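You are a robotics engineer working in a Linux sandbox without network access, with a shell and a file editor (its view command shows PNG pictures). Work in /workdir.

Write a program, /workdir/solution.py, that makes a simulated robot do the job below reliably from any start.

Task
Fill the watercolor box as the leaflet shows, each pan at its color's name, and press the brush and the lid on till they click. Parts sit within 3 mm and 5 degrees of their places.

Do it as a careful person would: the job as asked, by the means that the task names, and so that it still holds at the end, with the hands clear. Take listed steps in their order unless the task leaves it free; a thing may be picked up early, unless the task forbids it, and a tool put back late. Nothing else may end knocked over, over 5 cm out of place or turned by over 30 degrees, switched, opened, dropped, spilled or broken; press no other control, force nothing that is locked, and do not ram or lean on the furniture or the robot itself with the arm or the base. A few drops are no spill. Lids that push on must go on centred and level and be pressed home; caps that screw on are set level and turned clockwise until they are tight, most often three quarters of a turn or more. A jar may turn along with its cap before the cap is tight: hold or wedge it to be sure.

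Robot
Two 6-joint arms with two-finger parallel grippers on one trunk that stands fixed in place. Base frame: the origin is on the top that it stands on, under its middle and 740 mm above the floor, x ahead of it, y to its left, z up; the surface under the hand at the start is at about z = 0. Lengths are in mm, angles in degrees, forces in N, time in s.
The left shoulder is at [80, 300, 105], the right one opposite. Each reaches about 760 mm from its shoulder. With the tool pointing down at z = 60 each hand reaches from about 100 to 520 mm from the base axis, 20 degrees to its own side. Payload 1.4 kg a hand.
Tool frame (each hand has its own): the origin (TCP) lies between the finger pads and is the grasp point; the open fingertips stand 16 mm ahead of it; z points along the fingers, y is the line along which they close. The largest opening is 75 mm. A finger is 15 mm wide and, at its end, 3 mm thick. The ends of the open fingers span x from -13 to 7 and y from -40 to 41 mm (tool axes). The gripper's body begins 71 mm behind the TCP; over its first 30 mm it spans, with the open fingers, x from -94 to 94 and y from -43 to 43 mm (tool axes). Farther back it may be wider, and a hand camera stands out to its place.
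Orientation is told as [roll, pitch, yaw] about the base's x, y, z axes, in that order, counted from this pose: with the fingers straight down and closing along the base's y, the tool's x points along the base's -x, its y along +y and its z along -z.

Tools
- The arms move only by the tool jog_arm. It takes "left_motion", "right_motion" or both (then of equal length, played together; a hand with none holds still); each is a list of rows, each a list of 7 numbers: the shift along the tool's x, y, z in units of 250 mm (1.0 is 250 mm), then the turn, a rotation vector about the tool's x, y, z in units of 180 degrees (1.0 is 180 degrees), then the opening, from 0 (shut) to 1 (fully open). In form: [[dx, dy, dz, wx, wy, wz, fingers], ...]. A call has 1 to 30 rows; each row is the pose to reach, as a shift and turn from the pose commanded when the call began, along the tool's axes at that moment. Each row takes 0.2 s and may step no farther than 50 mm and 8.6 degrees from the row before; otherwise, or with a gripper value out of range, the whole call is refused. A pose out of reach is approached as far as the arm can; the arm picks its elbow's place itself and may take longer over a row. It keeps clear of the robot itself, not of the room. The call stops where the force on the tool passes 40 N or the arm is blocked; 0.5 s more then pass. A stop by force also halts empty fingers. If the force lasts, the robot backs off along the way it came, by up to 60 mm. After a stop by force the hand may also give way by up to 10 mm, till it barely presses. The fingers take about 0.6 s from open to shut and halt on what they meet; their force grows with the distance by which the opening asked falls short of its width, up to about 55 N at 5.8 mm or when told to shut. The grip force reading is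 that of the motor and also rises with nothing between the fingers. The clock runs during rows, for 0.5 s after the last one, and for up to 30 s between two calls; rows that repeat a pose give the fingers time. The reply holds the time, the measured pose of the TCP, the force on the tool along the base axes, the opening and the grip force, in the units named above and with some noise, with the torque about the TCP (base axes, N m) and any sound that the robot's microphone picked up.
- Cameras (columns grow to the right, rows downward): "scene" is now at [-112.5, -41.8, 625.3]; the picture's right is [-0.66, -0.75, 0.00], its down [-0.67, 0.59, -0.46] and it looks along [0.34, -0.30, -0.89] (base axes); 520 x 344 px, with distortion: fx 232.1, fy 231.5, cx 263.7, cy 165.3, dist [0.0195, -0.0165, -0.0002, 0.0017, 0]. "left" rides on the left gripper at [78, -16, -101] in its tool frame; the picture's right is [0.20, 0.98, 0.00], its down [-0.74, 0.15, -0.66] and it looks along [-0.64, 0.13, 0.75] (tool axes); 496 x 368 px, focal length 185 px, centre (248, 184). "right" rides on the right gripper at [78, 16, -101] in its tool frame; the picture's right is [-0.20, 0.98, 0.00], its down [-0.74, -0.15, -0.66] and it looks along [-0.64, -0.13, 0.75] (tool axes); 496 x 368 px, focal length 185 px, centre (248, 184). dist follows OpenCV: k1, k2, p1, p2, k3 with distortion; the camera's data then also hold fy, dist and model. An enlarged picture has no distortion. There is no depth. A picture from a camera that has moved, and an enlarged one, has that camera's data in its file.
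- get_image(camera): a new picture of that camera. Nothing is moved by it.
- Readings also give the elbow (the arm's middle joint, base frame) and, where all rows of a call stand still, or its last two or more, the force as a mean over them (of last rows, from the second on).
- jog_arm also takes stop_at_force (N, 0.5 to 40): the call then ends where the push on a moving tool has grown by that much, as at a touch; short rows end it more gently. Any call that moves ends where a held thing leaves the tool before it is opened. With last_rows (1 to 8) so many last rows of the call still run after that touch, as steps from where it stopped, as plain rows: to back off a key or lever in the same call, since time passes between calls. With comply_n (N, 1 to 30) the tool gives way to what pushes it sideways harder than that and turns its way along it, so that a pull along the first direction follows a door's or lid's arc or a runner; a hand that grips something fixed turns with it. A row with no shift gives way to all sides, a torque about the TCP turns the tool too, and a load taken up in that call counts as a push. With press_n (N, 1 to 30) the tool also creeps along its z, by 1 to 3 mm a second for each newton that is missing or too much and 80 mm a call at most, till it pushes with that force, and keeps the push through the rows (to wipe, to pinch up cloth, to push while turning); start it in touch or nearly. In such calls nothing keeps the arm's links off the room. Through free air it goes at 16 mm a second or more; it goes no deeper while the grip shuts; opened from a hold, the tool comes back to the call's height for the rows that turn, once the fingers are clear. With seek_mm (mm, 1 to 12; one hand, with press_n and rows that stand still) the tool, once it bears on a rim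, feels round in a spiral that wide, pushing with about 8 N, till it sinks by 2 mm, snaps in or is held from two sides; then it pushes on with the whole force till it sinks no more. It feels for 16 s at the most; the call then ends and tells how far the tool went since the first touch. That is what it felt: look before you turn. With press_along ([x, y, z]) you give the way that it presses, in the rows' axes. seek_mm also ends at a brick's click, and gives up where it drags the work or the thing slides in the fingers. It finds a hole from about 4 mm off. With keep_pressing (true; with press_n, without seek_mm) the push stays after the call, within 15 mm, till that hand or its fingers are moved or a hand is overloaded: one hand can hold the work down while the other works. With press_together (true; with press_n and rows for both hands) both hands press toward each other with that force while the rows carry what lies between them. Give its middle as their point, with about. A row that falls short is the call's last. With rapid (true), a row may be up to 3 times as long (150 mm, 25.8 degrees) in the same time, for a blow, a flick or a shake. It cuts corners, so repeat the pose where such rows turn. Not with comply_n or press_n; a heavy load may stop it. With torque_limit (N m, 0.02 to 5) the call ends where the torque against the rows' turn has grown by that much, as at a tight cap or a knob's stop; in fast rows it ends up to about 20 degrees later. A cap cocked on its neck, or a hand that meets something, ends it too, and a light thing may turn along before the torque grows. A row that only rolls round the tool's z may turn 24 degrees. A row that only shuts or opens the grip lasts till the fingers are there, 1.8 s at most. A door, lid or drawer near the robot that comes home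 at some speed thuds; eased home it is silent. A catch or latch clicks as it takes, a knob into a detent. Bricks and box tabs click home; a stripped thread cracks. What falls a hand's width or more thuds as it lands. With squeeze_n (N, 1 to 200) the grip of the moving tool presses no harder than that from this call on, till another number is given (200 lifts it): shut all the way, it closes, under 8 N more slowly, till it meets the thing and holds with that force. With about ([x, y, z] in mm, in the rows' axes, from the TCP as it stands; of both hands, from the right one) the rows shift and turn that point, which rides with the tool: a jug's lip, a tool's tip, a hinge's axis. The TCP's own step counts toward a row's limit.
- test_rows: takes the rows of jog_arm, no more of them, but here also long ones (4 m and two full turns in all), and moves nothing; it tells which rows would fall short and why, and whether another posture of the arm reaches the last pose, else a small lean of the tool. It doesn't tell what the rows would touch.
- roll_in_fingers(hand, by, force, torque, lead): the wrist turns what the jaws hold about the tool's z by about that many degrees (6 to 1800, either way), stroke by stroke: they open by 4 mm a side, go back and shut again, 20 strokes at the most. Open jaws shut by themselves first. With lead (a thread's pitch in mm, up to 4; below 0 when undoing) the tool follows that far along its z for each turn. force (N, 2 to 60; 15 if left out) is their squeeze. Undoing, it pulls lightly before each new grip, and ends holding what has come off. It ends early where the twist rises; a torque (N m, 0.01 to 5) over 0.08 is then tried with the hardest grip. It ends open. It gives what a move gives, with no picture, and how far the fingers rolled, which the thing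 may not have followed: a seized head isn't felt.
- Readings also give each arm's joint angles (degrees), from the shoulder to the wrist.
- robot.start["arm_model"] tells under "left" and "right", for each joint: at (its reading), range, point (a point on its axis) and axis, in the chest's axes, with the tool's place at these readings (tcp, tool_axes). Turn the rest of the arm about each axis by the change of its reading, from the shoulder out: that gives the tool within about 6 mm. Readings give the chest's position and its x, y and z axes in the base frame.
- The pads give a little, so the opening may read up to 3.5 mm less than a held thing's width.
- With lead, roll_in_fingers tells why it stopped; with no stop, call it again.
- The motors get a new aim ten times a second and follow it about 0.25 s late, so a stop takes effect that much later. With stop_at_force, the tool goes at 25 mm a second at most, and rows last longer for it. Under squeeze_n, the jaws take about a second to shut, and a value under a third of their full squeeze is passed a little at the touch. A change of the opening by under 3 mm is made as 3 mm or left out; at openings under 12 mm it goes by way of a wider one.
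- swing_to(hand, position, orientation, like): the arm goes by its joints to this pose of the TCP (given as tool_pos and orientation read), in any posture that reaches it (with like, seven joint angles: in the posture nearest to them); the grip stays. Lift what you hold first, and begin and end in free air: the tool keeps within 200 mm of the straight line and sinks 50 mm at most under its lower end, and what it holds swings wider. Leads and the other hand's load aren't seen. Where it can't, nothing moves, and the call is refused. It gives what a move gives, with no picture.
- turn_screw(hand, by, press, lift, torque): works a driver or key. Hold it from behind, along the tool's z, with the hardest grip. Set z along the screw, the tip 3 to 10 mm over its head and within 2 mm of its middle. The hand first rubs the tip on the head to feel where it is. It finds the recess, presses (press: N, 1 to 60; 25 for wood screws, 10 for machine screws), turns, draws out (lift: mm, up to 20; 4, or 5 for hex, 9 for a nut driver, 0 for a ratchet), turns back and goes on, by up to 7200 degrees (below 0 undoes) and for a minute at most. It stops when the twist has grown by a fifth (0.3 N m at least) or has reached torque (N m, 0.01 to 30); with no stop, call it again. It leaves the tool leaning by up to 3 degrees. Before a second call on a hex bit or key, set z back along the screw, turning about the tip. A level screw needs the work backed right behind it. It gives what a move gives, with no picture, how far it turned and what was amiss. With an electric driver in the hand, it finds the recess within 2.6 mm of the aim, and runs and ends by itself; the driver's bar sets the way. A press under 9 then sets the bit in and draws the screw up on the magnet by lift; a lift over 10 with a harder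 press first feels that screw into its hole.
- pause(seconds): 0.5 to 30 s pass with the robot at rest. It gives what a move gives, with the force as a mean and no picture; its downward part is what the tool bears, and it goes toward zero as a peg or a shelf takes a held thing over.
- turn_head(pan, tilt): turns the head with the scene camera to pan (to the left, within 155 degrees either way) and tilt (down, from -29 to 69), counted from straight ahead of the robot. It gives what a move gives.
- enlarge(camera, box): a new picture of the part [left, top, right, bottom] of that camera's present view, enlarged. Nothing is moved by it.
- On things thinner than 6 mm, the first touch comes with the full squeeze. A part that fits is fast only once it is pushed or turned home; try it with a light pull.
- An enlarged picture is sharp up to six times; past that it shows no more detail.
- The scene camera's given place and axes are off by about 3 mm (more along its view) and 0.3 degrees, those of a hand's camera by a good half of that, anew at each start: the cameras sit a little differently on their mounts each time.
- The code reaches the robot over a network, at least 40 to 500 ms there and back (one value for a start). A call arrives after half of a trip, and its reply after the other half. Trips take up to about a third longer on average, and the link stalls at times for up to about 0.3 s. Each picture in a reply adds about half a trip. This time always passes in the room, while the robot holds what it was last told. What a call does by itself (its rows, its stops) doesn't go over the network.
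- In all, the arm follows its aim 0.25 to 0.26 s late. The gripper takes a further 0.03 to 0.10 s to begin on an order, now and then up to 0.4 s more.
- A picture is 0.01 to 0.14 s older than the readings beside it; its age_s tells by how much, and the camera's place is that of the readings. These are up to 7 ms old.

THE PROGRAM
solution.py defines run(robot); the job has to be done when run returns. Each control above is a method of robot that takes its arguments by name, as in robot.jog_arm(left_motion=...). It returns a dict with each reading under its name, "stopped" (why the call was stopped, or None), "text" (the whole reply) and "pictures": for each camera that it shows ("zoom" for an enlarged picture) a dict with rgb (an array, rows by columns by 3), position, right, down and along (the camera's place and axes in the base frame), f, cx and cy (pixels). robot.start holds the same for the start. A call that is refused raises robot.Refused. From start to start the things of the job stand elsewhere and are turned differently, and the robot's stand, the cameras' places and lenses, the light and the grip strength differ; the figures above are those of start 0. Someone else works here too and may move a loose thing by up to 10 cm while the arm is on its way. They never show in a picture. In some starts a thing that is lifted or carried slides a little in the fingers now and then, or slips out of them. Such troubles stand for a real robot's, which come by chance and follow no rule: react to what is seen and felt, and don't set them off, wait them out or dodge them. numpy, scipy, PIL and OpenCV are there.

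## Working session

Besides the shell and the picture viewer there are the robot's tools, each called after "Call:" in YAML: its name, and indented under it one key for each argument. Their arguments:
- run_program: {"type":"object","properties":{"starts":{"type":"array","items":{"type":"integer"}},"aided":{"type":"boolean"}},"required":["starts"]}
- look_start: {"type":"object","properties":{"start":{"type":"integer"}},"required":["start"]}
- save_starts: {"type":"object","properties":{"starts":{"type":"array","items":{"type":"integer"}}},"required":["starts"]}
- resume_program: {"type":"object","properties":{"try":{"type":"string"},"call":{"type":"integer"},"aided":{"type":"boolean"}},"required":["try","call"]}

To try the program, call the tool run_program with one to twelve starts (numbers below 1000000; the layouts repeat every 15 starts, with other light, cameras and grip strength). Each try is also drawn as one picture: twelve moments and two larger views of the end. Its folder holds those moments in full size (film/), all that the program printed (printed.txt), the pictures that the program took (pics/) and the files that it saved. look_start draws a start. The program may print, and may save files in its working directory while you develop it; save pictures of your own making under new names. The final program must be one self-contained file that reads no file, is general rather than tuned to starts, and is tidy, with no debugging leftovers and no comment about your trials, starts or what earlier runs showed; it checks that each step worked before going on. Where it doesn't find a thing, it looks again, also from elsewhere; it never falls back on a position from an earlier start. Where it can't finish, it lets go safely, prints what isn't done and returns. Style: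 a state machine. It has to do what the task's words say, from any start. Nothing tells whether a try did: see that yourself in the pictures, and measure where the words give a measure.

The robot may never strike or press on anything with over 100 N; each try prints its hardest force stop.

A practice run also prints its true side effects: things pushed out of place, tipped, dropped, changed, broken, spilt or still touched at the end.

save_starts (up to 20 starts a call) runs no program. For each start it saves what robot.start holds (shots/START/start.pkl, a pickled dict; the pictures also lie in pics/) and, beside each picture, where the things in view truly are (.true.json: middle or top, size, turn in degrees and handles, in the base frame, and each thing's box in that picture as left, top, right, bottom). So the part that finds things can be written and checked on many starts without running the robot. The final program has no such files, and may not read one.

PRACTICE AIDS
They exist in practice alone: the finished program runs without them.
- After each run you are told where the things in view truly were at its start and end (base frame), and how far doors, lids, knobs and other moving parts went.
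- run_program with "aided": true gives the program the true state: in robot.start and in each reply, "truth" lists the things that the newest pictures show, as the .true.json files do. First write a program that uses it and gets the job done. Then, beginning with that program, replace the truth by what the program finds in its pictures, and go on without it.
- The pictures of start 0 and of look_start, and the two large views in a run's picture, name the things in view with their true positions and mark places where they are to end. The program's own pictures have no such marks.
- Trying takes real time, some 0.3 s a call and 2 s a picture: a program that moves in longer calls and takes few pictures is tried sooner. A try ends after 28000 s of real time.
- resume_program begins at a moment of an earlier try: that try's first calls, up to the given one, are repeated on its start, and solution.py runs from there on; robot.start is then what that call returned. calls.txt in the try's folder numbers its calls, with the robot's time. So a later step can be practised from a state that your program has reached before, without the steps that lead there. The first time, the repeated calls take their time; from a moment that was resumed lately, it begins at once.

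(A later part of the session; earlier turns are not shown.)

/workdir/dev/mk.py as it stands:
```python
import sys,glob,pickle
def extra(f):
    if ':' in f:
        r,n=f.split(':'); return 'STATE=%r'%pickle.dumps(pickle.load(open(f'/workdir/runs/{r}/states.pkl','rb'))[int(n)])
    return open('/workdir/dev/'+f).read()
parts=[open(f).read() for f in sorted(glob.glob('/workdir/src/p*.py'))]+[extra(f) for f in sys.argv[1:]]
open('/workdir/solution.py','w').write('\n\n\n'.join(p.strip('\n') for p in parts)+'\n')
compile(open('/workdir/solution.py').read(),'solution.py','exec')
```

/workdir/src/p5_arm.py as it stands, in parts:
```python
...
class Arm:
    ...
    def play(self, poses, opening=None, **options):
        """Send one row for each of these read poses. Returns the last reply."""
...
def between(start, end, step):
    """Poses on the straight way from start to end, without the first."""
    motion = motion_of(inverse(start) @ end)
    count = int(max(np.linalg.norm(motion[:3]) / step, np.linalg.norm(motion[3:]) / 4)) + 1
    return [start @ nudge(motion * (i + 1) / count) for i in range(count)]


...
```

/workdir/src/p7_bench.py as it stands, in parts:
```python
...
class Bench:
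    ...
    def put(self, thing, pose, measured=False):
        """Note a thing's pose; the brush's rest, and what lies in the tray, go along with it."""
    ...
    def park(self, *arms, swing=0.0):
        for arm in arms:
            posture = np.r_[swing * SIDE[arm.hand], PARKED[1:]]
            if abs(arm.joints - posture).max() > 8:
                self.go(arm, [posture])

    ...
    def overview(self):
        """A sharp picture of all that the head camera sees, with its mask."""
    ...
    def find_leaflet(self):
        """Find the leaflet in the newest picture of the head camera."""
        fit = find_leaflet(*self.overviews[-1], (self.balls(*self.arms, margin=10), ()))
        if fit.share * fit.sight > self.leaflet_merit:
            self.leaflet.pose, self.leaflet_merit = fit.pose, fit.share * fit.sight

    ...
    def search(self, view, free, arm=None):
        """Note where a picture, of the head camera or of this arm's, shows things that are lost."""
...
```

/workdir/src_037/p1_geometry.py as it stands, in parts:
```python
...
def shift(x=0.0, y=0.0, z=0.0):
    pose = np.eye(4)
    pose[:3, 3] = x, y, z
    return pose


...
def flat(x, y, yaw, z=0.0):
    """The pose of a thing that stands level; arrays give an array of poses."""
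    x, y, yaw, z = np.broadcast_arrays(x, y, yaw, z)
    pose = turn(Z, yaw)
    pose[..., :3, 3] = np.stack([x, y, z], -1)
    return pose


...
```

```bash
cd /workdir; cat src/p7_bench.py src/p8_plans.py
```

```text
# ---------------------------------------------------------------------------------------------
# The bench: what is known of the things on it, and the ways to look at them
# ---------------------------------------------------------------------------------------------

AREA = ((-60, -900), (920, 900))  # the corners of the part of the table that is searched
ZOOMS = {"brush": 1.5, "lid": 2.0}  # for a close look; smaller parts take more

# Doubts in the pose of a thing
LEVEL = (3, 3, 0.3, 0.3, 0.3, 3)  # that is taken to stand level,
LOOSE = (5, 5, 3, 1, 1, 3)  # that is seen from an arm whose errors are not quite known,
UNTAUGHT = np.array([14, 14, 12, 2.5, 2.5, 3])  # or not known at all,
SHIFTED = np.array([14, 14, 1.5, 0.5, 0.5, 3])  # that may have been pushed along the table,
GRIPPED = np.array([3, 0.4, 2.5, 0.6, 4, 0.6])  # that was just gripped,
HELD = np.array([1, 0.4, 0.8, 0.4, 1.5, 0.4])  # that was seen in the grip.


class Bench:
    def __init__(self, robot):
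        self.robot = robot
        self.arms = [Arm(robot, hand) for hand in SIDE]
        self.tray, self.leaflet, self.rest = (Thing(k, k) for k in ("tray", "leaflet", "rest"))
        self.parts = job_parts()
        self.leaflet_merit = -1.0  # how well the leaflet showed when its pose was taken
        self.tray_is_rough = False  # it was found anew, and not yet measured from close by
        self.overviews = []  # the head camera's latest pictures, each with its mask
        self.footholds = [pose[:2, 3] for pose in (np.eye(4), *map(arm_base, SIDE))]

    def blocks(self, *skip):
        return [block for thing in (self.tray, self.leaflet, self.rest, *self.parts)
                if thing.pose is not None and thing not in skip
                for block in blocks_of(thing.kind, thing.pose)]

    def seated(self):
        return [part for part in self.parts if part.done]

    def latched(self):
        return [part for part in self.seated() if part.kind in LATCHED]

    def other(self, arm):
        return self.arms[1 - self.arms.index(arm)]

    def room(self, arm, *skip, other=None):
        """The room that an arm has; other is the posture of the second arm, if not its present."""
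        middles, radii = self.other(arm).balls(other)
        return Room(arm, self.blocks(*skip),
                    (np.vstack([middles, POLE_BALLS[:, :3]]), np.r_[radii, POLE_BALLS[:, 3]]))

    def put(self, thing, pose, measured=False):
        """Note a thing's pose; the brush's rest, and what lies in the tray, go along with it."""
        thing.pose, thing.lost = pose, False
        sides = [np.linspace(-h, h, 2 + int(h / 18)) for h in BLOCKS[thing.kind][0][1][:2]]
        self.footholds += list(carry(pose, grid(*sides, (0,)))[:, :2])
        on_rest = thing.kind == "brush" and abs(pose[2, 3] - BRUSH_AXIS) < 3
        if on_rest and (measured or not thing.tries):
            self.rest.pose = levelled(pose) @ shift(-3)
        for part in self.seated() if thing is self.tray else ():
            part.pose = pose @ part.seat

    # Moving through free air

    def go(self, arm, postures, opening=None):
        """Take an arm to the first of these postures that it can get to; tells whether it did."""
        balls = hand_balls(arm.hand, round(max(arm.width, opening or 0)))
        if arm.load is not None:
            balls = np.vstack([balls, load_balls(arm.load.kind, arm.held)])
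        room = self.room(arm, arm.load)
        for margin, posture in itertools.product((20 if arm.looks > 1 else 30, 10), postures[:6]):
            way = room.route(posture, balls, margin)
            if way is not None:
                arm.follow(way, opening)
                return True
        return False

    def park(self, *arms, swing=0.0):
        for arm in arms:
            posture = np.r_[swing * SIDE[arm.hand], PARKED[1:]]
            if abs(arm.joints - posture).max() > 8:
                self.go(arm, [posture])

    def take(self, arm):
        """Make this the working arm: park the other, and learn its errors from the tray."""
        self.park(self.other(arm))
        if arm.taught:
            return
        tray, known = self.tray, self.tray.pose
        for rolls in ((0, 30, -30), (70, 50, 30), (-70, -50, -30)):
            arm.find_fingertips()
            if self.go(arm, vantages(self.room(arm), tray.middle, 110, rolls), OPENING):
                self.see_tray(arm, learn=True)
        arm.taught = True
        if arm.looks < 3 or np.linalg.norm(arm.errors / ERROR_SPREADS) > 5:
            tray.lost = True
            if not self.find(tray) or apart(tray.pose, known) > 10:
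                arm.forget()
                raise Trouble("the tray was moved while an arm learned from it")

    def visit(self, point):
        """Bring a hand's camera over a point; gives that arm, or None if neither gets there."""
        for arm in self.arms[::1 if point[1] > 0 else -1]:
            if vantages(self.room(arm, other=PARKED), point, 150):
                self.take(arm)
                if self.go(arm, vantages(self.room(arm), point, 150), OPENING):
                    return arm
        return None

    # Searching

    def overview(self):
        """A sharp picture of all that the head camera sees, with its mask."""
        size = np.array(self.robot.start["pictures"]["scene"]["rgb"].shape[1::-1])
        boxes = [[int(edge) for edge in (*corner, *(corner + 0.4 * size))]
                 for corner in grid(*np.outer(size, (0, 0.3, 0.6)))]
        view = View.joined([View.of(self.robot.enlarge(camera="scene", box=box)["pictures"]["zoom"])
                            for box in boxes])
        self.overviews = self.overviews[-2:] + [(view, past_robot(view, self.arms))]
        return self.overviews[-1]

    def find_leaflet(self):
        """Find the leaflet in the newest picture of the head camera."""
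        fit = find_leaflet(*self.overviews[-1], (self.balls(*self.arms, margin=10), ()))
        if fit.share * fit.sight > self.leaflet_merit:
            self.leaflet.pose, self.leaflet_merit = fit.pose, fit.share * fit.sight

    def without_leaflet(self, view, free):
        corners = np.vstack([carry(LEAFLET_SHEET, grid((-210, 210), (0, LEAFLET_HEIGHT), (0,))),
                             grid((-210, 210), (190,), (0,))])
        edges = [a + (b - a) * share for a, b in itertools.combinations(corners, 2)
                 for share in np.linspace(0, 1, 12)]
        seen = carry(inverse(view.camera) @ self.leaflet.pose, edges)
        seen, free = seen[seen[:, 2] > 20], free.copy()
        if len(seen) > 2:
            cv2.fillConvexPoly(free, cv2.convexHull(view.pixels(seen).astype(np.int32)), 0)
        return free

    def search(self, view, free, arm=None):
        """Note where a picture, of the head camera or of this arm's, shows things that are lost."""
        middle, area, spread = (300, 0), AREA, LEVEL
        cover = self.balls(*self.arms, margin=5), ()
        if arm is not None:
            middle = view.on_level(view.show(carry(arm.pose, (0, 0, 100))), 0)[:2]
            area, spread, cover = middle + np.array([[-190], [190]]), LOOSE, self.cover(arm)
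        table = ground_colour(view, middle, 240, free)
        maps, free = features(view, table), self.without_leaflet(view, free)
        things = [self.tray, *self.parts]
        for pattern in PATTERNS:
            kind = pattern.kind
            lost = {thing.name: thing for thing in things if thing.kind == kind and thing.lost}
            if not lost or kind == "tray" and arm is not None:
                continue
            reach, twist = 4 if kind == "pan" else 12, 0.7 * pattern.yaws.step * (kind not in ROUND)
            fits = [settle(view, kind, pose, reach, twist, spread, cover, self.outline(kind))
                    for pose in likely_poses(view, maps, free, pattern, area)]
            for fit in sorted(fits, key=lambda found: -found.share):
                name = paint_of(view, fit.pose, table) if kind == "pan" else kind
                pose = levelled(fit.pose, BRUSH_AXIS * (kind == "brush"))
                known = [blocks_of(t.kind, t.pose)[0] for t in things if not t.lost]
                if (fit.share > pattern.share and fit.sight > 0.5 and name in lost
                        and (kind == "tray" or gaps(pose[:3, 3] + (0, 0, 10), 0, known) > 5)
                        and all(apart(pose, miss) > 15 for miss in lost[name].missed)):
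                    self.tray_is_rough |= kind == "tray" and any(a.looks for a in self.arms)
                    self.put(lost.pop(name), pose)
        view.layers.clear()

    def find(self, *things):
        """Look from more and more places until these things are found; tells whether they are."""
        for picture in self.pictures():
            self.search(*picture)
            if not any(thing.lost for thing in things):
                return True
        return False

    def pictures(self):
        """Pictures with their masks: past the arms, with the hands' cameras, then to the sides."""
        for swing in (0, 60):
            self.park(*self.arms, swing=swing)
            yield self.overview()
        self.park(*self.arms)
        for spot in () if self.tray.lost else self.blind_spots():
            arm = self.visit(spot)
            if arm is not None:
                yield self.hand_picture(arm)
        self.park(*self.arms)
        pan, tilt = (float(angle) for angle in self.robot.start["head pan, tilt"])
        for aside in (35, -35):
            self.robot.turn_head(pan=pan + aside, tilt=tilt)
            picture = self.overview()
            self.robot.turn_head(pan=pan, tilt=tilt)
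            yield picture

    def hand_picture(self, arm):
        view = arm.look()
        return view, past_robot(view, self.arms, 5), arm

    def blind_spots(self):
        """Where lost parts last were, and places near the things that the head camera can't see."""
        spots = grid(np.arange(40, 720, 20), np.arange(-760, 761, 20), (12,))
        for view, free in self.overviews:
            pixels = view.show(spots)
            seen = sample(self.without_leaflet(view, free), pixels) * view.holds(pixels)
            spots = spots[seen == 0]
        spots = spots[cdist(spots[:, :2], self.footholds[:3]).min(1) > 75]
        spots = spots[gaps(spots, 0, blocks_of("leaflet", self.leaflet.pose)) > 15]
        chosen = [part.middle for part in self.parts if part.lost and part.pose is not None]
        while len(spots) and len(chosen) < 8:
            chosen.append(spots[cdist(spots[:, :2], self.footholds[3:]).min(1).argmin()])
            spots = spots[np.linalg.norm(spots - chosen[-1], axis=1) > 130]
        return chosen

    # Places on the table

    def table_spots(self):
        """Places that surely lie on the table: between those at which something stood."""
        spots = grid(np.arange(60, 800, 20), np.arange(-560, 561, 20), (0,))
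        planes = ConvexHull(self.footholds).equations
        return spots[(spots[:, :2] @ planes[:, :2].T + planes[:, 2]).max(1) < 0]

    def bare_spots(self, radius):
        """Places round which the table showed bare, or held only things that are now elsewhere."""
        spots = self.table_spots()
        spots = spots[gaps(spots + (0, 0, 2), radius, self.blocks() + ROBOT_FEET) > 0]
        view, free = self.overviews[-1]
        bare = features(view, ground_colour(view, (300, 0), 240, free))["bare"] * free
        view.layers.clear()
        disc = np.vstack([loop(size * radius, (0, 0, 0), 6)[:, POINT] for size in (0.4, 1, 1.6, 2)])
        points = spots[:, None] + disc
        vacated = KDTree(self.footholds[3:]).query(points[..., :2])[0] < 28
        return spots[np.maximum(sample(bare, view.show(points)), vacated).mean(1) > 0.9]

    def slides(self, thing):
        """The poses to which the tray or the lid can slide on a straight line, nearest first."""
        ways = self.table_spots() - thing.pose[:3, 3] * (1, 1, 0)
        ways = ways[np.argsort(np.linalg.norm(ways, axis=1))]
        rim = carry(thing.pose, loop(2 * BLOCKS[thing.kind][0][1][:2], (0, 0, 2), 15)[:, POINT])
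        blocks = self.blocks(thing, *self.seated()) + ROBOT_FEET
        margin = min(20, gaps(rim, 0, blocks).min() - 3)
        for share in np.linspace(1, 0.1, 10):
            ways = ways[gaps(rim + share * ways[:, None], 0, blocks).min(1) > margin]
        return [shift(*way) @ thing.pose for way in ways]

    # Looking from close by

    def outline(self, kind):
        return tray_outline(self.parts) if kind == "tray" else OUTLINES[kind]

    def balls(self, *arms, margin=0.0):
        balls = np.vstack([np.c_[arm.balls()] for arm in arms])
        return balls[:, :3], balls[:, 3] + margin

    def cover(self, arm, blocks=()):
        """What may hide edges from an arm's camera: its hand, and these blocks."""
        middles, radii = self.balls(arm, margin=1)
        return (middles[20:], radii[20:]), blocks

    def see_tray(self, arm, learn=False):
        """The tray's pose as this arm's camera sees it, or None if it is not in its place."""
        tray, load, outline = self.tray, arm.load, self.outline("tray")
        cover = self.cover(arm, blocks_of(load.kind, arm.load_pose)[load.kind == "lid":]
                           if load is not None else ())
        inside = [block for part in self.seated() for block in opaque(part.kind, part.seat)]
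        eye = (inverse(tray.pose) @ arm.pose @ arm.mount)[:3, 3]
        outline = outline[~hidden(eye, outline[:, POINT], None, inside)]
        for _ in range(2):
            view = arm.look()
            fit = fit_outline(view, outline, tray.pose, (4, 4, 2, 0.7, 0.7, 1), 4, cover)
            if fit.share < 0.6 or arm.looks < 3:
                wide = hunt(view, outline, tray.pose, UNTAUGHT if arm.looks < 3 else SHIFTED, cover)
                fit = wide if wide.share > fit.share + 0.08 else fit
            off = apart(fit.pose, tray.pose)
            if (fit.share > (0.33 if off < 3 else 0.5) and fit.sight > 0.08
                    and (arm.looks < 3 or off < (22 if self.tray_is_rough else 12))):
                break
            arm.rest()
        else:
            return None
        if not learn:
            return fit.pose
        moved = arm.looks >= 3 and (self.tray_is_rough or off > 6)
        doubt = 60 if moved else 1.5
        seen = arm.learn(fit.pose, tray.pose, (doubt, doubt, 0.6, 0.2, 0.2, doubt / 4))
        if moved:
            self.put(tray, levelled(seen))
            self.tray_is_rough = False
        return seen

    def see(self, arm, thing, reach=12.0):
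        """Measure a thing that lies under the hand; tells whether it is there."""
        kind, known = thing.kind, thing.pose
        if kind == "tray":
            return self.see_tray(arm, learn=True) is not None
        view = arm.look(carry(known, sights(kind)), ZOOMS.get(kind, 2 if reach > 20 else 3))
        guesses, spread = [known], LOOSE
        if kind == "brush":  # it may lie on its rest or on the table, and point either way
            guesses = [levelled(known, z) @ way for z in {known[2, 3], BRUSH_AXIS, BRUSH_RADIUS}
                       for way in (np.eye(4), flat(-39, 0, 180))]
            spread = (5, 5, 3 if reach > 20 else 0.5, 1, 1.5 if reach > 20 else 0.5, 3)
        fit = best_of(settle(view, kind, guess, reach, 5 * (kind not in ROUND), spread,
                             self.cover(arm)) for guess in guesses)
        seen, on_table = fit.pose, kind != "brush" and known[2, 3] < 4
        if fit.share < 0.6 or fit.sight < 0.3:
            return False
        if kind == "pan" and on_table and thing.name != paint_of(
                view, seen, ground_colour(view, thing.middle, 50)):
            return False
        if on_table:
            doubt = 4 if arm.looks < 3 or apart(seen, known) < 10 else 100
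            seen = arm.learn(seen, levelled(known), np.hypot(
                2 * fit.spread, (doubt, doubt, 0.7, 1.5, 1.5, 100 if kind in ROUND else doubt)))
        height = min((guess[2, 3] for guess in guesses), key=lambda z: abs(z - seen[2, 3]))
        height += (seen[2, 3] - height) * (1 if kind in ("pan", "brush") else 0.5)
        self.put(thing, flat(*seen[:2, 3], yaw_of(known if kind in ROUND else seen), height), True)
        return True

    def see_load(self, arm, plan):
        """Measure how the part lies in the fingers; tells whether it was seen there."""
        kind, grip, first = arm.load.kind, plan.grip, plan.hold is None
        layer, outline, cover = LAYERS[kind], OUTLINES[kind], self.cover(arm)
        view = arm.look(carry(arm.load_pose, sights(kind)), ZOOMS.get(kind, 3.5))
        order = [1, 0, 2, 4, 3, 5] if grip.crosswise else list(range(6))
        hold = Fit(arm.held, 0.9, 1, GRIPPED) if first else plan.hold
        fit = fit_outline(view, outline, arm.pose @ hold.pose, hold.spread[order], 3, cover, layer)
        if fit.share < hold.share - 0.1:  # it may have slid
            slips = grid(np.arange(-14, 14.1, 1.5), (0,), np.arange(-12, 5, 1.5), (0,),
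                         np.arange(-24, 25, 4), (0,))[:, order]
            pivot = shift(*carry(grip.tool, (0, 0, 10)))
            poses = (arm.pose @ inverse(grip.tool) @ pivot
                     @ np.array([nudge(slip) for slip in slips]) @ inverse(pivot))
            contrasts = outline_contrast(view, outline[::1 + len(outline) // 100], poses, 3, layer)
            slid = best_of(fit_outline(view, outline, pose, GRIPPED[order], 2, cover, layer)
                           for pose in poses[np.argsort(-contrasts)[:3]])
            if slid.share > fit.share + 0.13:
                fit, first = slid, True
        if fit.share < 0.55:
            return False
        arm.held = inverse(arm.pose) @ fit.pose
        if first:
            plan.hold = Fit(arm.held, min(fit.share, 0.9), fit.sight, HELD)
        return True

    def see_seated(self, arm, part):
        """The fit of a part that was let go of in its pocket, as an offset from its seat."""
        part.done = True
        frame = self.see_tray(arm)
        part.done = False
        if frame is None:
            return None
        kind, seat, outline = part.kind, frame @ part.seat, OUTLINES[part.kind]
        outline = outline[outline[:, 2] > (12 if kind == "pan" else DECK - FLOOR)]
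        view = arm.look(carry(seat, sights(kind)), 3)
        fit = best_of(fit_outline(view, outline, seat @ shift(z=z), (2, 2, 2, 3, 3, 2), 2.5,
                                  self.cover(arm), LAYERS[kind]) for z in (0, 5))
        fit.pose = inverse(seat) @ fit.pose
        return fit
# ---------------------------------------------------------------------------------------------
# Plans
# ---------------------------------------------------------------------------------------------

BETWEEN_ARMS = shift(230)  # a place that both hands reach with ease


@dataclass
class Plan:
    """How a thing is taken, and where to: to its seat, or to a spot on the table."""
    cost: float
    arm: Arm
    grip: Grip
    twin: np.ndarray  # the turn of the thing that the grip refers to
    goal_twin: np.ndarray  # the same at the goal
    spot: np.ndarray = None
    hold: Fit = None  # how the thing was first seen to lie in the fingers


def best_plan(arm, kind, taking, leaving, spot=None):
    """The plan with the least cost, from the costs of all grips at both ends."""
    options, turns = grips(kind), holds(kind)
    costs = taking.min(1) + leaving.min(1) + [grip.cost for grip in options]
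    i = costs.argmin()
    return Plan(costs[i], arm, options[i], turns[taking[i].argmin()], turns[leaving[i].argmin()],
                spot)


def cheapest(plans):
    return min((plan for plan in plans if plan.cost < np.inf),
               key=lambda plan: plan.cost, default=None)


def resting_places(bench, part, arms):
    """Poses on the bare table for a part, first those that these arms reach with most ease."""
    spots = bench.bare_spots(np.hypot(*BLOCKS[part.kind][0][1][:2]) + 18)
    effort = sum(abs(np.hypot(*(spots - arm_base(arm.hand)[:3, 3])[:, :2].T) - 300) for arm in arms)
    chosen = []
    for spot in spots[np.argsort(effort)]:
        if len(chosen) < 6 and all(np.linalg.norm(spot - other) > 50 for other in chosen):
            chosen.append(spot)
    return [flat(*spot[:2], yaw, BRUSH_RADIUS * (part.kind == "brush")) for spot in chosen
            for yaw in ((0,) if part.kind in ROUND else (0, 60, 120))]


def plan_to_seat(bench, part, working):
    """A plan that seats the part; else one that sets it down where another grip can; or None."""
    kind, rooms = part.kind, {arm: bench.room(arm, part, other=PARKED) for arm in bench.arms}
    taking = {arm: grip_costs(room, kind, part.pose, 12, 1, part.barred, holds)
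              + 3 * (arm is not working) for arm, room in rooms.items()}
    seat = bench.tray.pose @ part.seat  # far out, an arm can't make small moves
    seating = {arm: grip_costs(room, kind, seat, 4, 0.3)
               + (max(apart(seat, arm_base(arm.hand)) - 400, 0) / 45) ** 2
               for arm, room in rooms.items()}
    plans = [best_plan(arm, kind, taking[arm], seating[arm]) for arm in bench.arms]
    pairs = [(taking[a].min() + seating[b].min() + 3 * (a is not b), a, b)
             for a, b in itertools.product(bench.arms, repeat=2)]
    least, first, second = min(pairs, key=lambda pair: pair[0])
    if min(plan.cost for plan in plans) > 14 and least < np.inf and part.moves < 4:
        for spot in resting_places(bench, part, (first, second)):
            there = {arm: grip_costs(rooms[arm], kind, spot, 12, 3) for arm in {first, second}}
            plans.append(best_plan(first, kind, taking[first], there[first], spot))
            onward = best_plan(second, kind, there[second], seating[second]).cost
            plans[-1].cost += 4 + onward * (1 if onward < 12 else np.inf)
    return cheapest(plans)


def stretch_to(pose):
    """How far a pose lies from the nearer arm's base."""
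    return min(apart(pose, arm_base(hand)) for hand in SIDE)


def plan_to_draw_in(bench, working):
    """A plan that slides the tray to where the hands get at it with more ease; or None."""
    def effort(pose):
        return max(stretch_to(pose), 340) + apart(pose, BETWEEN_ARMS) / 2

    tray, plans = bench.tray, []
    spots = [spot for spot in bench.slides(tray) if effort(spot) < effort(tray.pose) - 55]
    spots = sorted(spots, key=effort)[:40:4]
    for arm in bench.arms:
        room = bench.room(arm, tray, other=PARKED)
        taking = grip_costs(room, "tray", tray.pose, 12, 1, tray.barred) + (arm is not working)
        room = bench.room(arm, tray, *bench.seated(), other=PARKED)
        for spot in spots:
            sliding = np.max([grip_costs(room, "tray", pose, 12, 1)
                              for pose in between(tray.pose, spot, 100)], 0)
            plans.append(best_plan(arm, "tray", taking, sliding, spot))
            plans[-1].cost += effort(spot) / 15
    return cheapest(plans)


@dataclass
class Stroke:
    """How the shut fingertips move a thing along a way."""
    cost: float
    arm: Arm
    tool: np.ndarray
    way: np.ndarray

    @property
    def hover(self):
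        return shift(z=12) @ self.tool @ shift(z=-20)

    def rows(self):
        """The read poses for coming down on a top, bearing on it, moving and easing off."""
        length = np.linalg.norm(self.way)
        count = int(length / 6) + 1
        pushes = np.r_[0, 0, 0, np.linspace(0, 1, 7), np.ones(count + 1), 0.75, 0.5, 0.25, 0, 0, 0]
        heights = np.r_[12, 6, np.zeros(count + 13) - 2, 6, 14]
        shares = np.clip((np.arange(len(pushes)) - 9) / count, 0, 1)
        poses = [shift(*self.way * share + (0, 0, height)) @ self.tool
                 for share, height in zip(shares, heights)]
        pulls = np.outer(shares > 0, 2 * self.way / length)
        return self.arm.bearing(poses, pushes[:, None] * (pulls + (0, 0, -8)))


def pointing(arm, points, leans, rolls):
    """For each point and each lean and roll, the tool's pose with its lowest corner there."""
    base, (x, y, z) = arm_base(arm.hand), points.T[..., None]
    tools = (flat(x, y, np.degrees(np.arctan2(y - base[1, 3], x - base[0, 3])), z)
             @ turn(Y, -leans) @ turn(Z, rolls) @ DOWN)
    back = np.sign(tools[..., 2, :3].round(2)) * (5, 3, FINGER_REACH)
    tools[..., :3, 3] += (tools[..., :3, :3] @ back[..., None])[..., 0]
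    return tools


def best_stroke(bench, arm, points, costs, way):
    """The easiest stroke from one of these points on the lid, each of which has its cost."""
    # The fingertips get a hold only while they lean by less than 45 degrees.
    leans, rolls = grid((0, 15, 25, 33, 38, 41, 43), (90, -90, 112, -112)).T
    lid, balls = bench.parts[-1], hand_balls(arm.hand, 0)
    tools = pointing(arm, points, leans, rolls)
    coming = bench.room(arm, other=PARKED).cost_of(
        np.array([Stroke(0, arm, tools, way).hover, shift(z=12) @ tools]), balls, 0)
    moving = bench.room(arm, lid, other=PARKED).cost_of(
        np.array([shift(*way * share) @ tools for share in (0, 0.5, 1)]), balls, 4)
    unseen = (inverse(tools) @ (*lid.middle, 1))[..., 0] > 30  # the handle, by the hand's camera
    costs = (costs[:, None] + coming / 2 + moving + 3 * unseen + (leans / 25) ** 2
             + np.maximum(leans - 38, 0) ** 2 / 3 + nearness(arm, tools, lid.barred, 5))
    return Stroke(costs.min(), arm, tools.reshape(-1, 4, 4)[costs.argmin()], way)


def plan_to_pull(bench, lid):
    """A stroke on the lid's top toward a place where a hand can grip its handle; or None."""
    rooms = [bench.room(arm, lid, other=PARKED) for arm in bench.arms]
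    ease, slides = np.array([[grip.cost] for grip in grips("lid")]), bench.slides(lid)
    goals = (pose for pose in slides
             if any((grip_costs(room, "lid", pose, 12, 5) + ease).min() < 3.5 for room in rooms))
    nearest = sorted(slides, key=stretch_to)
    spots = grid(*[np.outer((1, -1), sizes).ravel()
                   for sizes in ((20, 45, 70, 90, 105, 114), (12, 35, 46, 53, 59))], (LID_TOP,))
    spots = spots[(abs(spots[:, :2]) > (60, 30)).any(1)]
    points, insets = carry(lid.pose, spots), (BLOCKS["lid"][0][1] - abs(spots))[:, :2]
    for goal in itertools.chain(itertools.islice(goals, 0, 40, 8), nearest[:3]):
        whole = (goal - lid.pose)[:3, 3]
        length = np.linalg.norm(whole)
        levers = abs(np.cross(points - lid.pose[:3, 3], whole)[:, 2]) / max(length, 1)
        costs = levers / 40 + ((np.maximum(30 - insets, 0) / 8) ** 2).sum(1)
        for most in (130, 60) if length > 20 else ():
            way = whole * min(1.1, most / length)
            stroke = cheapest(best_stroke(bench, arm, points, costs, way) for arm in bench.arms)
            if stroke is not None:
                return stroke
    return None


def plan_to_shove(bench):
    """A stroke that pushes the leaflet back by about 30 mm, from low on its sheet; or None."""
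    leaflet, strokes = levelled(bench.leaflet.pose), []
    spots, way = grid(np.arange(-160, 161, 20), (-15,), (36,)), 66 * leaflet[:3, 1]
    leans, rolls = grid((0, 15, 30, 45, 55), np.arange(-105, 106, 35)).T
    for arm in bench.arms:
        tools, balls = pointing(arm, carry(leaflet, spots), leans, rolls), hand_balls(arm.hand, 0)
        coming = np.array([Stroke(0, arm, tools, way).hover, tools, shift(*way / 5) @ tools])
        costs = (bench.room(arm, other=PARKED).cost_of(coming, balls, 1) + abs(spots[:, :1]) / 40
                 + bench.room(arm, bench.leaflet, other=PARKED).cost_of(
                     np.array([shift(*way) @ tools]), balls, 4) + (leans / 40) ** 2)
        strokes.append(Stroke(costs.min(), arm, tools.reshape(-1, 4, 4)[costs.argmin()], way))
    return cheapest(strokes)
```

```bash
cd /workdir; cat src/p3_things.py src/p5_arm.py
```

```text
# ---------------------------------------------------------------------------------------------
# The things of the job
# ---------------------------------------------------------------------------------------------

DECK, FLOOR = 13.8, 8.2  # heights of the tray's deck and of its pockets' floors
PAN_COLUMNS, PAN_ROW = np.arange(-102.0, 15.0, 29.0), 31.0
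BAR_ROWS = {1: 54.5, -1: -61.85}  # where the labels show each colour as a bar
POCKETS = {"pan": (25.2, 37.2), "vial": 21.1, "cup": 39.1, "dish": (45.2, 45.2)}
CLIP_COLUMNS = (-66.0, -6.0)
END_STOPS = (-114.5, 42.5)
BRUSH_AXIS, BRUSH_RADIUS = 17.0, 5.0  # the height of the brush's axis on its rest, and its radius
LID_TOP = 38.0
LEAFLET_WIDTH, LEAFLET_HEIGHT = 421.0, 303.0
LEAFLET_SHEET = turn(X, 60)  # on its stand: x along its foot, y up the sheet, z out of its face
WARM_ROW = ("yellow", "orange", "red", "pink", "purple")
COOL_ROW = ("blue", "teal", "green", "brown", "black")
ROUND = ("vial", "cup")
LATCHED = ("brush", "lid")


def block(size, at=(0, 0, 0), rounding=0.0):
    """A box (pose, half size, radius of its upright edges) that stands on the point at."""
    return shift(at[0], at[1], at[2] + size[2] / 2), np.array(size) / 2, rounding


BLOCKS = {
    "pan": [block((24, 36, 14))],
    "vial": [block((20, 20, 30), rounding=10)],
    "cup": [block((38, 38, 28), rounding=19)],
    "dish": [block((44, 44, 18))],
    "brush": [block((150, 10, 10), (0, 0, -5))],
    "rest": [block((88, 26, 4))] + [block((10, 24, 17), (x, 0, 0)) for x in (-34, 34)],
    "lid": [block((261, 141, LID_TOP)), block((70, 14, 22), (0, 0, LID_TOP))],
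    "tray": [block((262, 142, DECK))] + [block((8, 16, 28), (x, 0, 0)) for x in CLIP_COLUMNS]
    + [block((4, 14, 25), (x, 0, 0)) for x in END_STOPS],
    "leaflet": [(LEAFLET_SHEET @ shift(0, LEAFLET_HEIGHT / 2, -3),
                 np.array([LEAFLET_WIDTH / 2, LEAFLET_HEIGHT / 2, 3]), 0.0),
                block((420, 190, 3), (0, 95, 0)), block((240, 130, 90), (0, 122, 0)),
                block((240, 55, 180), (0, 135, 0))],
}
# What the robot keeps its hands out of: the feet of its arms and of its head's pole.
ROBOT_FEET = [block((78, 218, 55), (57, y, 0)) for y in (300, -300)] + [
    block((74, 74, 100), (4, 0, 0), 37)]


@dataclass(eq=False)
class Thing:
    name: str
    kind: str
    pose: np.ndarray = None  # where it was last seen, if anywhere
    seat: np.ndarray = None  # its place in the tray's frame
    lost: bool = True  # it has to be searched for
    done: bool = False
    tries: int = 0  # troubles with it so far
    moves: int = 0  # how often it was set down elsewhere on the table
    missed: list = field(default_factory=list)  # where a close look did not show it
    barred: list = field(default_factory=list)  # the hands and tool poses that did not get it

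    @property
    def middle(self):
        return carry(self.pose, sights(self.kind)).mean(0)


def sights(kind):
    """The points of a thing between which a close look has to be aimed."""
    if kind == "brush":
        return grid((-75, 75), (0,), (0,))
    return BLOCKS[kind][kind == "lid"][0][None, :3, 3]


def job_parts():
    """The parts in the order of the leaflet's steps."""
    parts = []
    for row, y in ((WARM_ROW, PAN_ROW), (COOL_ROW, -PAN_ROW)):
        # The pans beside the clips go in first, while the fingers have room at their long sides.
        parts += [Thing(row[i], "pan", seat=shift(PAN_COLUMNS[i], y, FLOOR))
                  for i in (1, 3, 0, 2, 4)]
    return parts + [Thing("vial", "vial", seat=shift(53, 35, FLOOR)),
                    Thing("dish", "dish", seat=shift(96, -30, FLOOR)),
                    Thing("cup", "cup", seat=shift(99, 31, FLOOR)),
                    Thing("brush", "brush", seat=shift(-36, 0, 22)),
                    Thing("lid", "lid", seat=shift(0, 0, FLOOR))]


def twins(kind):
    """The turns after which a thing of this kind looks and serves the same."""
    if kind == "brush":
        return turn(X, np.arange(-60, 61, 15))
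    step = 15 if kind in ROUND else {"dish": 90, "tray": 360}.get(kind, 180)
    return turn(Z, np.arange(0, 360, step))


def holds(kind):
    """The twins, and for a pan also slight tilts: taken askew, it comes to lie along the pads."""
    tilts = [shift(z=6) @ turn(axis, angle) @ shift(z=-7) for axis in (X, Y) for angle in (7, -7)]
    return np.vstack([twins(kind) @ tilt for tilt in [np.eye(4)] + tilts * (kind == "pan")])


LEANS = (0, 10, -10, 20, -20, 25, -25, 30, -30, 35, -35)


@dataclass
class Grip:
    tool: np.ndarray  # the tool's pose in the thing's frame
    width: float
    cost: float
    crosswise: bool  # the fingers close along the thing's x


def grips(kind):
    """The ways to hold a thing. The tool leans about its closing line only, to reach far."""
    # Where along its x, the tool's turn, the width there, the fingertips' height and their
    # shifts along the side.
    sides = {
        "pan": [(0, 0, 36, 7.3, (0, 5.5, -5.5)), (0, 90, 24, 7.3, (0, 6, -6))],
        "vial": [(0, 0, 20, 8, (0,)), (0, 0, 20, 12, (0,))],
        "cup": [(0, 0, 38, 12, (0,)), (0, 0, 38, 17, (0,))],
        "dish": [(0, 0, 44, 8, (0, 8)), (0, 0, 44, 10.5, (8, -8))],
        "brush": [(0, yaw, 10, z, (0, 10, -10)) for yaw in (0, 180) for z in (-2.7, -1.5)],
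        "lid": [(0, 0, 14, LID_TOP + 6, (0, 12))],
        "tray": [(x, yaw, 4 if yaw % 180 else 14, 17, (0,))
                 for x in END_STOPS for yaw in range(0, 360, 90)],
    }[kind]
    found = []
    for x, yaw, width, height, offsets in sides:
        for offset, lean in itertools.product(offsets, LEANS):
            tip = shift(-offset, 0, height + 5.5 * np.sin(np.radians(abs(lean))))
            tool = flat(x, 0, yaw) @ tip @ turn(Y, -lean) @ DOWN @ shift(z=-FINGER_REACH)
            cost = (lean / 15) ** 2 + abs(offset) / 4 + abs(x) / 60 + height - sides[0][3]
            cost += 6 * (kind == "tray" and width > 4)  # held by its edges, an end stop can twist
            found.append(Grip(tool, width, cost, yaw == 90))
    return found


def gaps(middles, radii, blocks, far=50.0):
    """The least distance from each ball to any of the blocks, counted up to far."""
    shape, middles = middles.shape[:-1], middles.reshape(-1, 3)
    radii = np.broadcast_to(radii, shape).ravel()
    least = np.full(len(middles), far)
    for pose, half, rounding in blocks:
        near = np.flatnonzero(middles[:, 2] - radii < pose[2, 3] + abs(pose[2, :3]) @ half + far)
        over = abs((middles[near] - pose[:3, 3]) @ pose[:3, :3]) - half
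        beside, above = over[:, :2] + rounding, over[:, 2]
        beside = (np.hypot(*np.maximum(beside, 0).T) - rounding
                  + np.minimum(np.maximum(*beside.T), 0))
        gap = (np.hypot(np.maximum(beside, 0), np.maximum(above, 0))
               + np.minimum(np.maximum(beside, above), 0))
        least[near] = np.minimum(least[near], gap - radii[near])
    return least.reshape(shape)


def blocks_of(kind, pose):
    return [(pose @ local, half, rounding) for local, half, rounding in BLOCKS[kind]]


def opaque(kind, pose):
    """The blocks of a thing that hide what is behind them, but not a pan's own rim."""
    if kind == "pan":
        return [(pose @ shift(z=5.5), np.array([11, 17, 5.5]), 0)]
    return blocks_of(kind, pose)[kind == "lid":]


# ---------------------------------------------------------------------------------------------
# The arms
# ---------------------------------------------------------------------------------------------

class Trouble(Exception):
    """A step did not work."""


class Listener:
    """Passes calls on to the robot, and counts the catches that are heard to take and to let go."""

    def __init__(self, robot):
        self.robot, self.start, self.Refused = robot, robot.start, robot.Refused
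        self.catches = 0

    def __getattr__(self, name):
        def call(**arguments):
            reply = getattr(self.robot, name)(**arguments)
            heard = " ".join(re.findall(r"^heard.*", reply["text"], re.MULTILINE))
            for sound in re.findall(r"snap|click|pop", heard):
                self.catches = max(self.catches + (-1 if sound == "pop" else 1), 0)
            return reply
        return call


# The doubt in an arm's errors: its base's shift and tilt, its joints' offsets, and how far they
# give for each N m of weight.
ERROR_SPREADS = np.array([8, 8, 6, 1, 1.3] + [1.5, 1.5, 1.5, 2.5, 2, 3] + [0.1, 0.2, 0.6, 1.2])
STIFFNESS = np.array([280.0, 280.0, 155.0, 14.0, 14.0, 11.0])  # of the joints, in N m a radian
ROW_UNITS = np.array([250.0] * 3 + [180.0] * 3)
LINK_MASSES = ((1.2, (0, 0, 132)), (1.0, (-55, 0, 125)), (0.45, (0, 0, 55)), (0.4, (0, 0, 10)),
               (0.6, (8, 0, 80)))


def weight_torques(hand, joints):
    """The torques that the arm's own weight puts on the second to the fifth joint."""
    frames = joint_frames(hand, joints)
    torques, mass, moment = [], 0.0, 0.0
    for i in range(5, 0, -1):
        link_mass, middle = LINK_MASSES[i - 1]
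        mass += link_mass
        moment = moment + link_mass * (frames[i] @ (*middle, 1))
        lever, axis = moment - mass * frames[i][..., 3], frames[i][..., JOINT_AXES[i]]
        torques.append((lever[..., 0] * axis[..., 1] - lever[..., 1] * axis[..., 0]) * 0.00981)
    return np.stack(torques[:0:-1], -1)


class Arm:
    """An arm with a model of how far its readings are off. Poses are true, postures are read."""

    def __init__(self, robot, hand):
        self.robot, self.hand = robot, hand
        self.forget()
        self.load = None  # the part that the fingers hold
        self.held = None  # its pose in the tool's frame
        self.opening = OPENING  # as last asked for
        self.note(robot.start)
        self.told_mount = inverse(self.read_pose) @ View.of(robot.start["pictures"][hand]).camera
        self.mount = self.told_mount

    def forget(self):
        self.errors, self.knowledge = np.zeros(len(ERROR_SPREADS)), np.diag(ERROR_SPREADS ** -2)
        self.looks = 0  # how many it has learned from
        self.taught = False  # it has been to the tray to learn

    def find_fingertips(self):
        """Correct the camera's mount by where the fingertips show, unless that is done."""
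        if self.mount is self.told_mount:
            view = self.look(carry(self.pose, [(0, 0, 8)]), 2.5)
            view.camera = self.mount
            fit = fit_outline(view, finger_outline(self.width), np.eye(4), [2] * 3 + [0.01] * 3, 4)
            if fit.share > 0.75:
                self.mount = inverse(fit.pose) @ self.mount

    def note(self, reply):
        turned = Rotation.from_euler("xyz", reply[self.hand + "_orientation"], degrees=True)
        self.read_pose = nudge([*reply[self.hand + "_tool_pos"], *turned.as_rotvec(True)]) @ DOWN
        self.joints = joints_for(self.hand, self.read_pose)
        self.width = float(reply[self.hand + "_width"])

    def slips(self, joints, errors):
        """The true place of the base, and by how much the joints differ from their readings."""
        base = arm_base(self.hand)
        offsets = errors[5:11] + np.zeros(np.shape(joints))
        offsets[..., 1:5] += errors[11:] * weight_torques(self.hand, joints)
        return base @ nudge([*errors[:5], 0]) @ inverse(base), offsets

    def frames(self, joints, errors=None):
        base, offsets = self.slips(joints, self.errors if errors is None else errors)
        return [base @ frame for frame in joint_frames(self.hand, joints + offsets)]

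    @property
    def pose(self):
        return self.frames(self.joints)[-1]

    @property
    def load_pose(self):
        return self.pose @ self.held

    def balls(self, joints=None):
        frames = self.frames(self.joints if joints is None else joints)
        return body_balls(frames, hand_balls(self.hand, round(self.width)))

    def posture_for(self, pose):
        base, _ = self.slips(self.joints, self.errors)
        true = joints_for(self.hand, inverse(base) @ pose)
        return true - self.slips(true - self.errors[5:11], self.errors)[1]

    def learn(self, seen, expected, spread):
        """Improve the model from a thing that seems to be at seen and is known to be at expected.

        Returns where the thing seems to be by the new model.
        """
        held = inverse(self.pose) @ seen
        root = np.linalg.cholesky(self.knowledge).T

        def misfit(errors):
            off = motion_of(inverse(expected) @ self.frames(self.joints, errors)[-1] @ held)
            return np.r_[off / spread, root @ (errors - self.errors)]

        found = least_squares(misfit, self.errors, method="lm")
        self.errors, self.knowledge = found.x, found.jac.T @ found.jac
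        self.looks += 1
        return self.pose @ held

    def look(self, points=None, zoom=1.0):
        """A picture of the hand camera; with a zoom, of the part around these points."""
        if zoom == 1:
            picture = self.robot.get_image(camera=self.hand)["pictures"][self.hand]
        else:
            whole = View.of(self.robot.start["pictures"][self.hand])
            whole.camera, half = self.pose @ self.mount, whole.size / zoom / 2
            middle = np.clip(whole.show(points).mean(0), half, whole.size - half)
            box = [int(round(edge)) for edge in (*(middle - half), *(middle + half))]
            picture = self.robot.enlarge(camera=self.hand, box=box)["pictures"]["zoom"]
        view = View.of(picture)
        self.read_pose = view.camera @ inverse(self.told_mount)
        self.joints = joints_for(self.hand, self.read_pose)
        view.camera = self.pose @ self.mount
        return view

    def play(self, poses, opening=None, **options):
        """Send one row for each of these read poses. Returns the last reply."""
        self.opening = self.opening if opening is None else float(np.clip(opening, 0, OPENING))
        start = self.read_pose
        for first in range(0, len(poses), 20):
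            rows = [[*(motion_of(inverse(start) @ pose) / ROW_UNITS).tolist(),
                     self.opening / OPENING] for pose in poses[first:first + 20]]
            reply = self.robot.jog_arm(**{self.hand + "_motion": rows}, **options)
            self.note(reply)
            if reply["stopped"]:
                break
            start = poses[first + len(rows) - 1]
        return reply

    def follow(self, postures, opening=None):
        reply = self.play(tool_pose(self.hand, postures), opening)
        if reply["stopped"]:
            raise Trouble(f"the {self.hand} arm was stopped: {reply['stopped']}")

    def postures_for(self, poses):
        postures = self.posture_for(np.array(poses))
        if joint_room(postures).min() < -1:
            raise Trouble(f"the {self.hand} arm does not reach there")
        return postures

    def trace(self, poses, opening=None):
        """Go through these poses, one for each row."""
        return self.play(tool_pose(self.hand, self.postures_for(poses)), opening)

    def slide(self, *poses, step=12.0, opening=None):
        """Go through poses nearby, on straight lines."""
        rows = []
        for start, end in zip((self.pose, *poses), poses):
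            rows += between(start, end, step)
        return self.trace(rows, opening)

    def arrive(self, pose, tolerance):
        """Go to a pose nearby, and make up for stopping short; gives how far off the hand is."""
        for _ in range(3):
            self.slide(pose, step=7)
            off = np.linalg.norm((self.pose - pose)[:3, 3])
            if off < tolerance:
                break
        return off

    def bearing(self, poses, forces):
        """The poses to ask for, so that the fingertips push with these forces at those given.

        The joints are soft: each has to be sent as much farther as it gives under the force.
        """
        postures = self.postures_for(poses)
        frames = joint_frames(self.hand, postures)
        tips = carry(frames[-1], [(0, 0, FINGER_REACH - 3)])[:, 0]
        torques = [(frame[:, :3, axis] * np.cross(tips - frame[:, :3, 3], forces)).sum(1) / 1000
                   for frame, axis in zip(frames, JOINT_AXES)]
        return tool_pose(self.hand, postures + np.degrees(np.transpose(torques) / STIFFNESS))

    def rest(self):
        """Give the arm time to stop swaying, which its readings don't show."""
        self.note(self.robot.pause(seconds=1.5))

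    def set_fingers(self, opening, **options):
        return self.play([self.read_pose], opening, **options)


def between(start, end, step):
    """Poses on the straight way from start to end, without the first."""
    motion = motion_of(inverse(start) @ end)
    count = int(max(np.linalg.norm(motion[:3]) / step, np.linalg.norm(motion[3:]) / 4)) + 1
    return [start @ nudge(motion * (i + 1) / count) for i in range(count)]


def spaced(hand, postures):
    """Postures on the way through the given ones, near enough to each other to be rows."""
    steps = []
    for start, end in zip(postures, postures[1:]):
        fine = tool_pose(hand, np.linspace(start, end, 21))
        moves = [motion_of(inverse(a) @ b) for a, b in zip(fine, fine[1:])]
        fastest = np.linalg.norm(np.reshape(moves, (20, 2, 3)), axis=-1).max(0) * 20
        count = int(max(fastest[0] / 35, fastest[1] / 7.5, abs(end - start).max() / 7.5)) + 1
        steps.append(np.linspace(start, end, count + 1)[1:])
    return np.vstack(steps)
```

```bash
cd /workdir/dev; cat > x13.py <<'EOF'
def SETUP(job):
    def survey():
        b=job.bench; arm=b.arms[1]
        arm.play(between(arm.read_pose,shift(z=60)@arm.read_pose,10),75)
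        b.leaflet.pose=flat(607,141,10); b.park(*b.arms)
        pic=b.overview(); b.find_leaflet()
        for p in b.parts[:-2]: p.done=True; p.lost=False
        b.put(b.tray,flat(399,-165,-109)); b.tray.lost=True
        b.search(*pic)
        b.tray.lost=False
        return job.choose
    job.survey=survey
EOF
python3 mk.py log.py x13.py; ls ../runs | tail -5; ls ../pics | grep -i leaf | head
```

```text
037_start37
037_start38
037_start43
038_start10
039_start10
```

Call:
resume_program:
  try: "025_start10"
  call: 394
  aided: true

```text
start 10: the program ran to its end; ended at 844 s after 161 calls; force stops 0; side effects: none; picture: runs/040_start10/film.png
truly, at the start (base frame, mm): watercolor tray middle [457.0, -87.0, 14.0], turned -108.0 degrees; yellow paint pan middle [191.0, -163.0, 7.0], turned -118.0 degrees; orange paint pan middle [185.0, -268.0, 7.0], turned 166.0 degrees; red paint pan middle [67.0, 121.0, 7.0], turned 161.0 degrees; pink paint pan middle [79.0, -27.0, 7.0], turned -107.0 degrees; purple paint pan middle [53.0, -152.0, 7.0], turned -33.0 degrees; blue paint pan middle [301.0, 85.0, 7.0], turned -42.0 degrees; teal paint pan middle [243.0, 144.0, 7.0], turned 31.0 degrees; green paint pan middle [207.0, -6.0, 7.0], turned -3.0 degrees; brown paint pan middle [279.0, -102.0, 7.0], turned -76.0 degrees; black paint pan middle [122.0, 114.0, 7.0], turned -152.0 degrees; amber vial middle [358.0, 113.0, 15.0], turned -35.0 degrees; steel water cup middle [271.0, -18.0, 14.0], turned -121.0 degrees; square mixing dish middle [197.0, 232.0, 9.0], turned 154.0 degrees; clear lid middle [752.0, 42.0, 30.0], turned 7.0 degrees; leaflet middle [588.0, 252.0, 143.0], turned 10.0 degrees
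truly, at the end (base frame, mm): watercolor tray middle [248.0, -13.0, 14.0], turned -111.0 degrees; yellow paint pan middle [314.0, 71.0, 15.0], turned -111.0 degrees; orange paint pan middle [303.0, 44.0, 15.0], turned 69.0 degrees; red paint pan middle [293.0, 17.0, 15.0], turned -111.0 degrees; pink paint pan middle [282.0, -10.0, 15.0], turned 69.0 degrees; purple paint pan middle [272.0, -37.0, 15.0], turned -111.0 degrees; blue paint pan middle [256.0, 93.0, 15.0], turned -111.0 degrees; teal paint pan middle [246.0, 67.0, 15.0], turned -111.0 degrees; green paint pan middle [234.0, 40.0, 15.0], turned 69.0 degrees; brown paint pan middle [224.0, 12.0, 15.0], turned -111.0 degrees; black paint pan middle [214.0, -15.0, 15.0], turned -111.0 degrees; amber vial middle [261.0, -75.0, 23.0], turned -41.0 degrees; steel water cup middle [172.0, 42.0, 14.0], turned -55.0 degrees; square mixing dish middle [178.0, 244.0, 22.0], turned 159.0 degrees; travel brush middle [261.0, 21.0, 23.0], turned -111.0 degrees; clear lid middle [248.0, -13.0, 38.0], turned 69.0 degrees
The box is filled and closed.
real 503 sim 844
```

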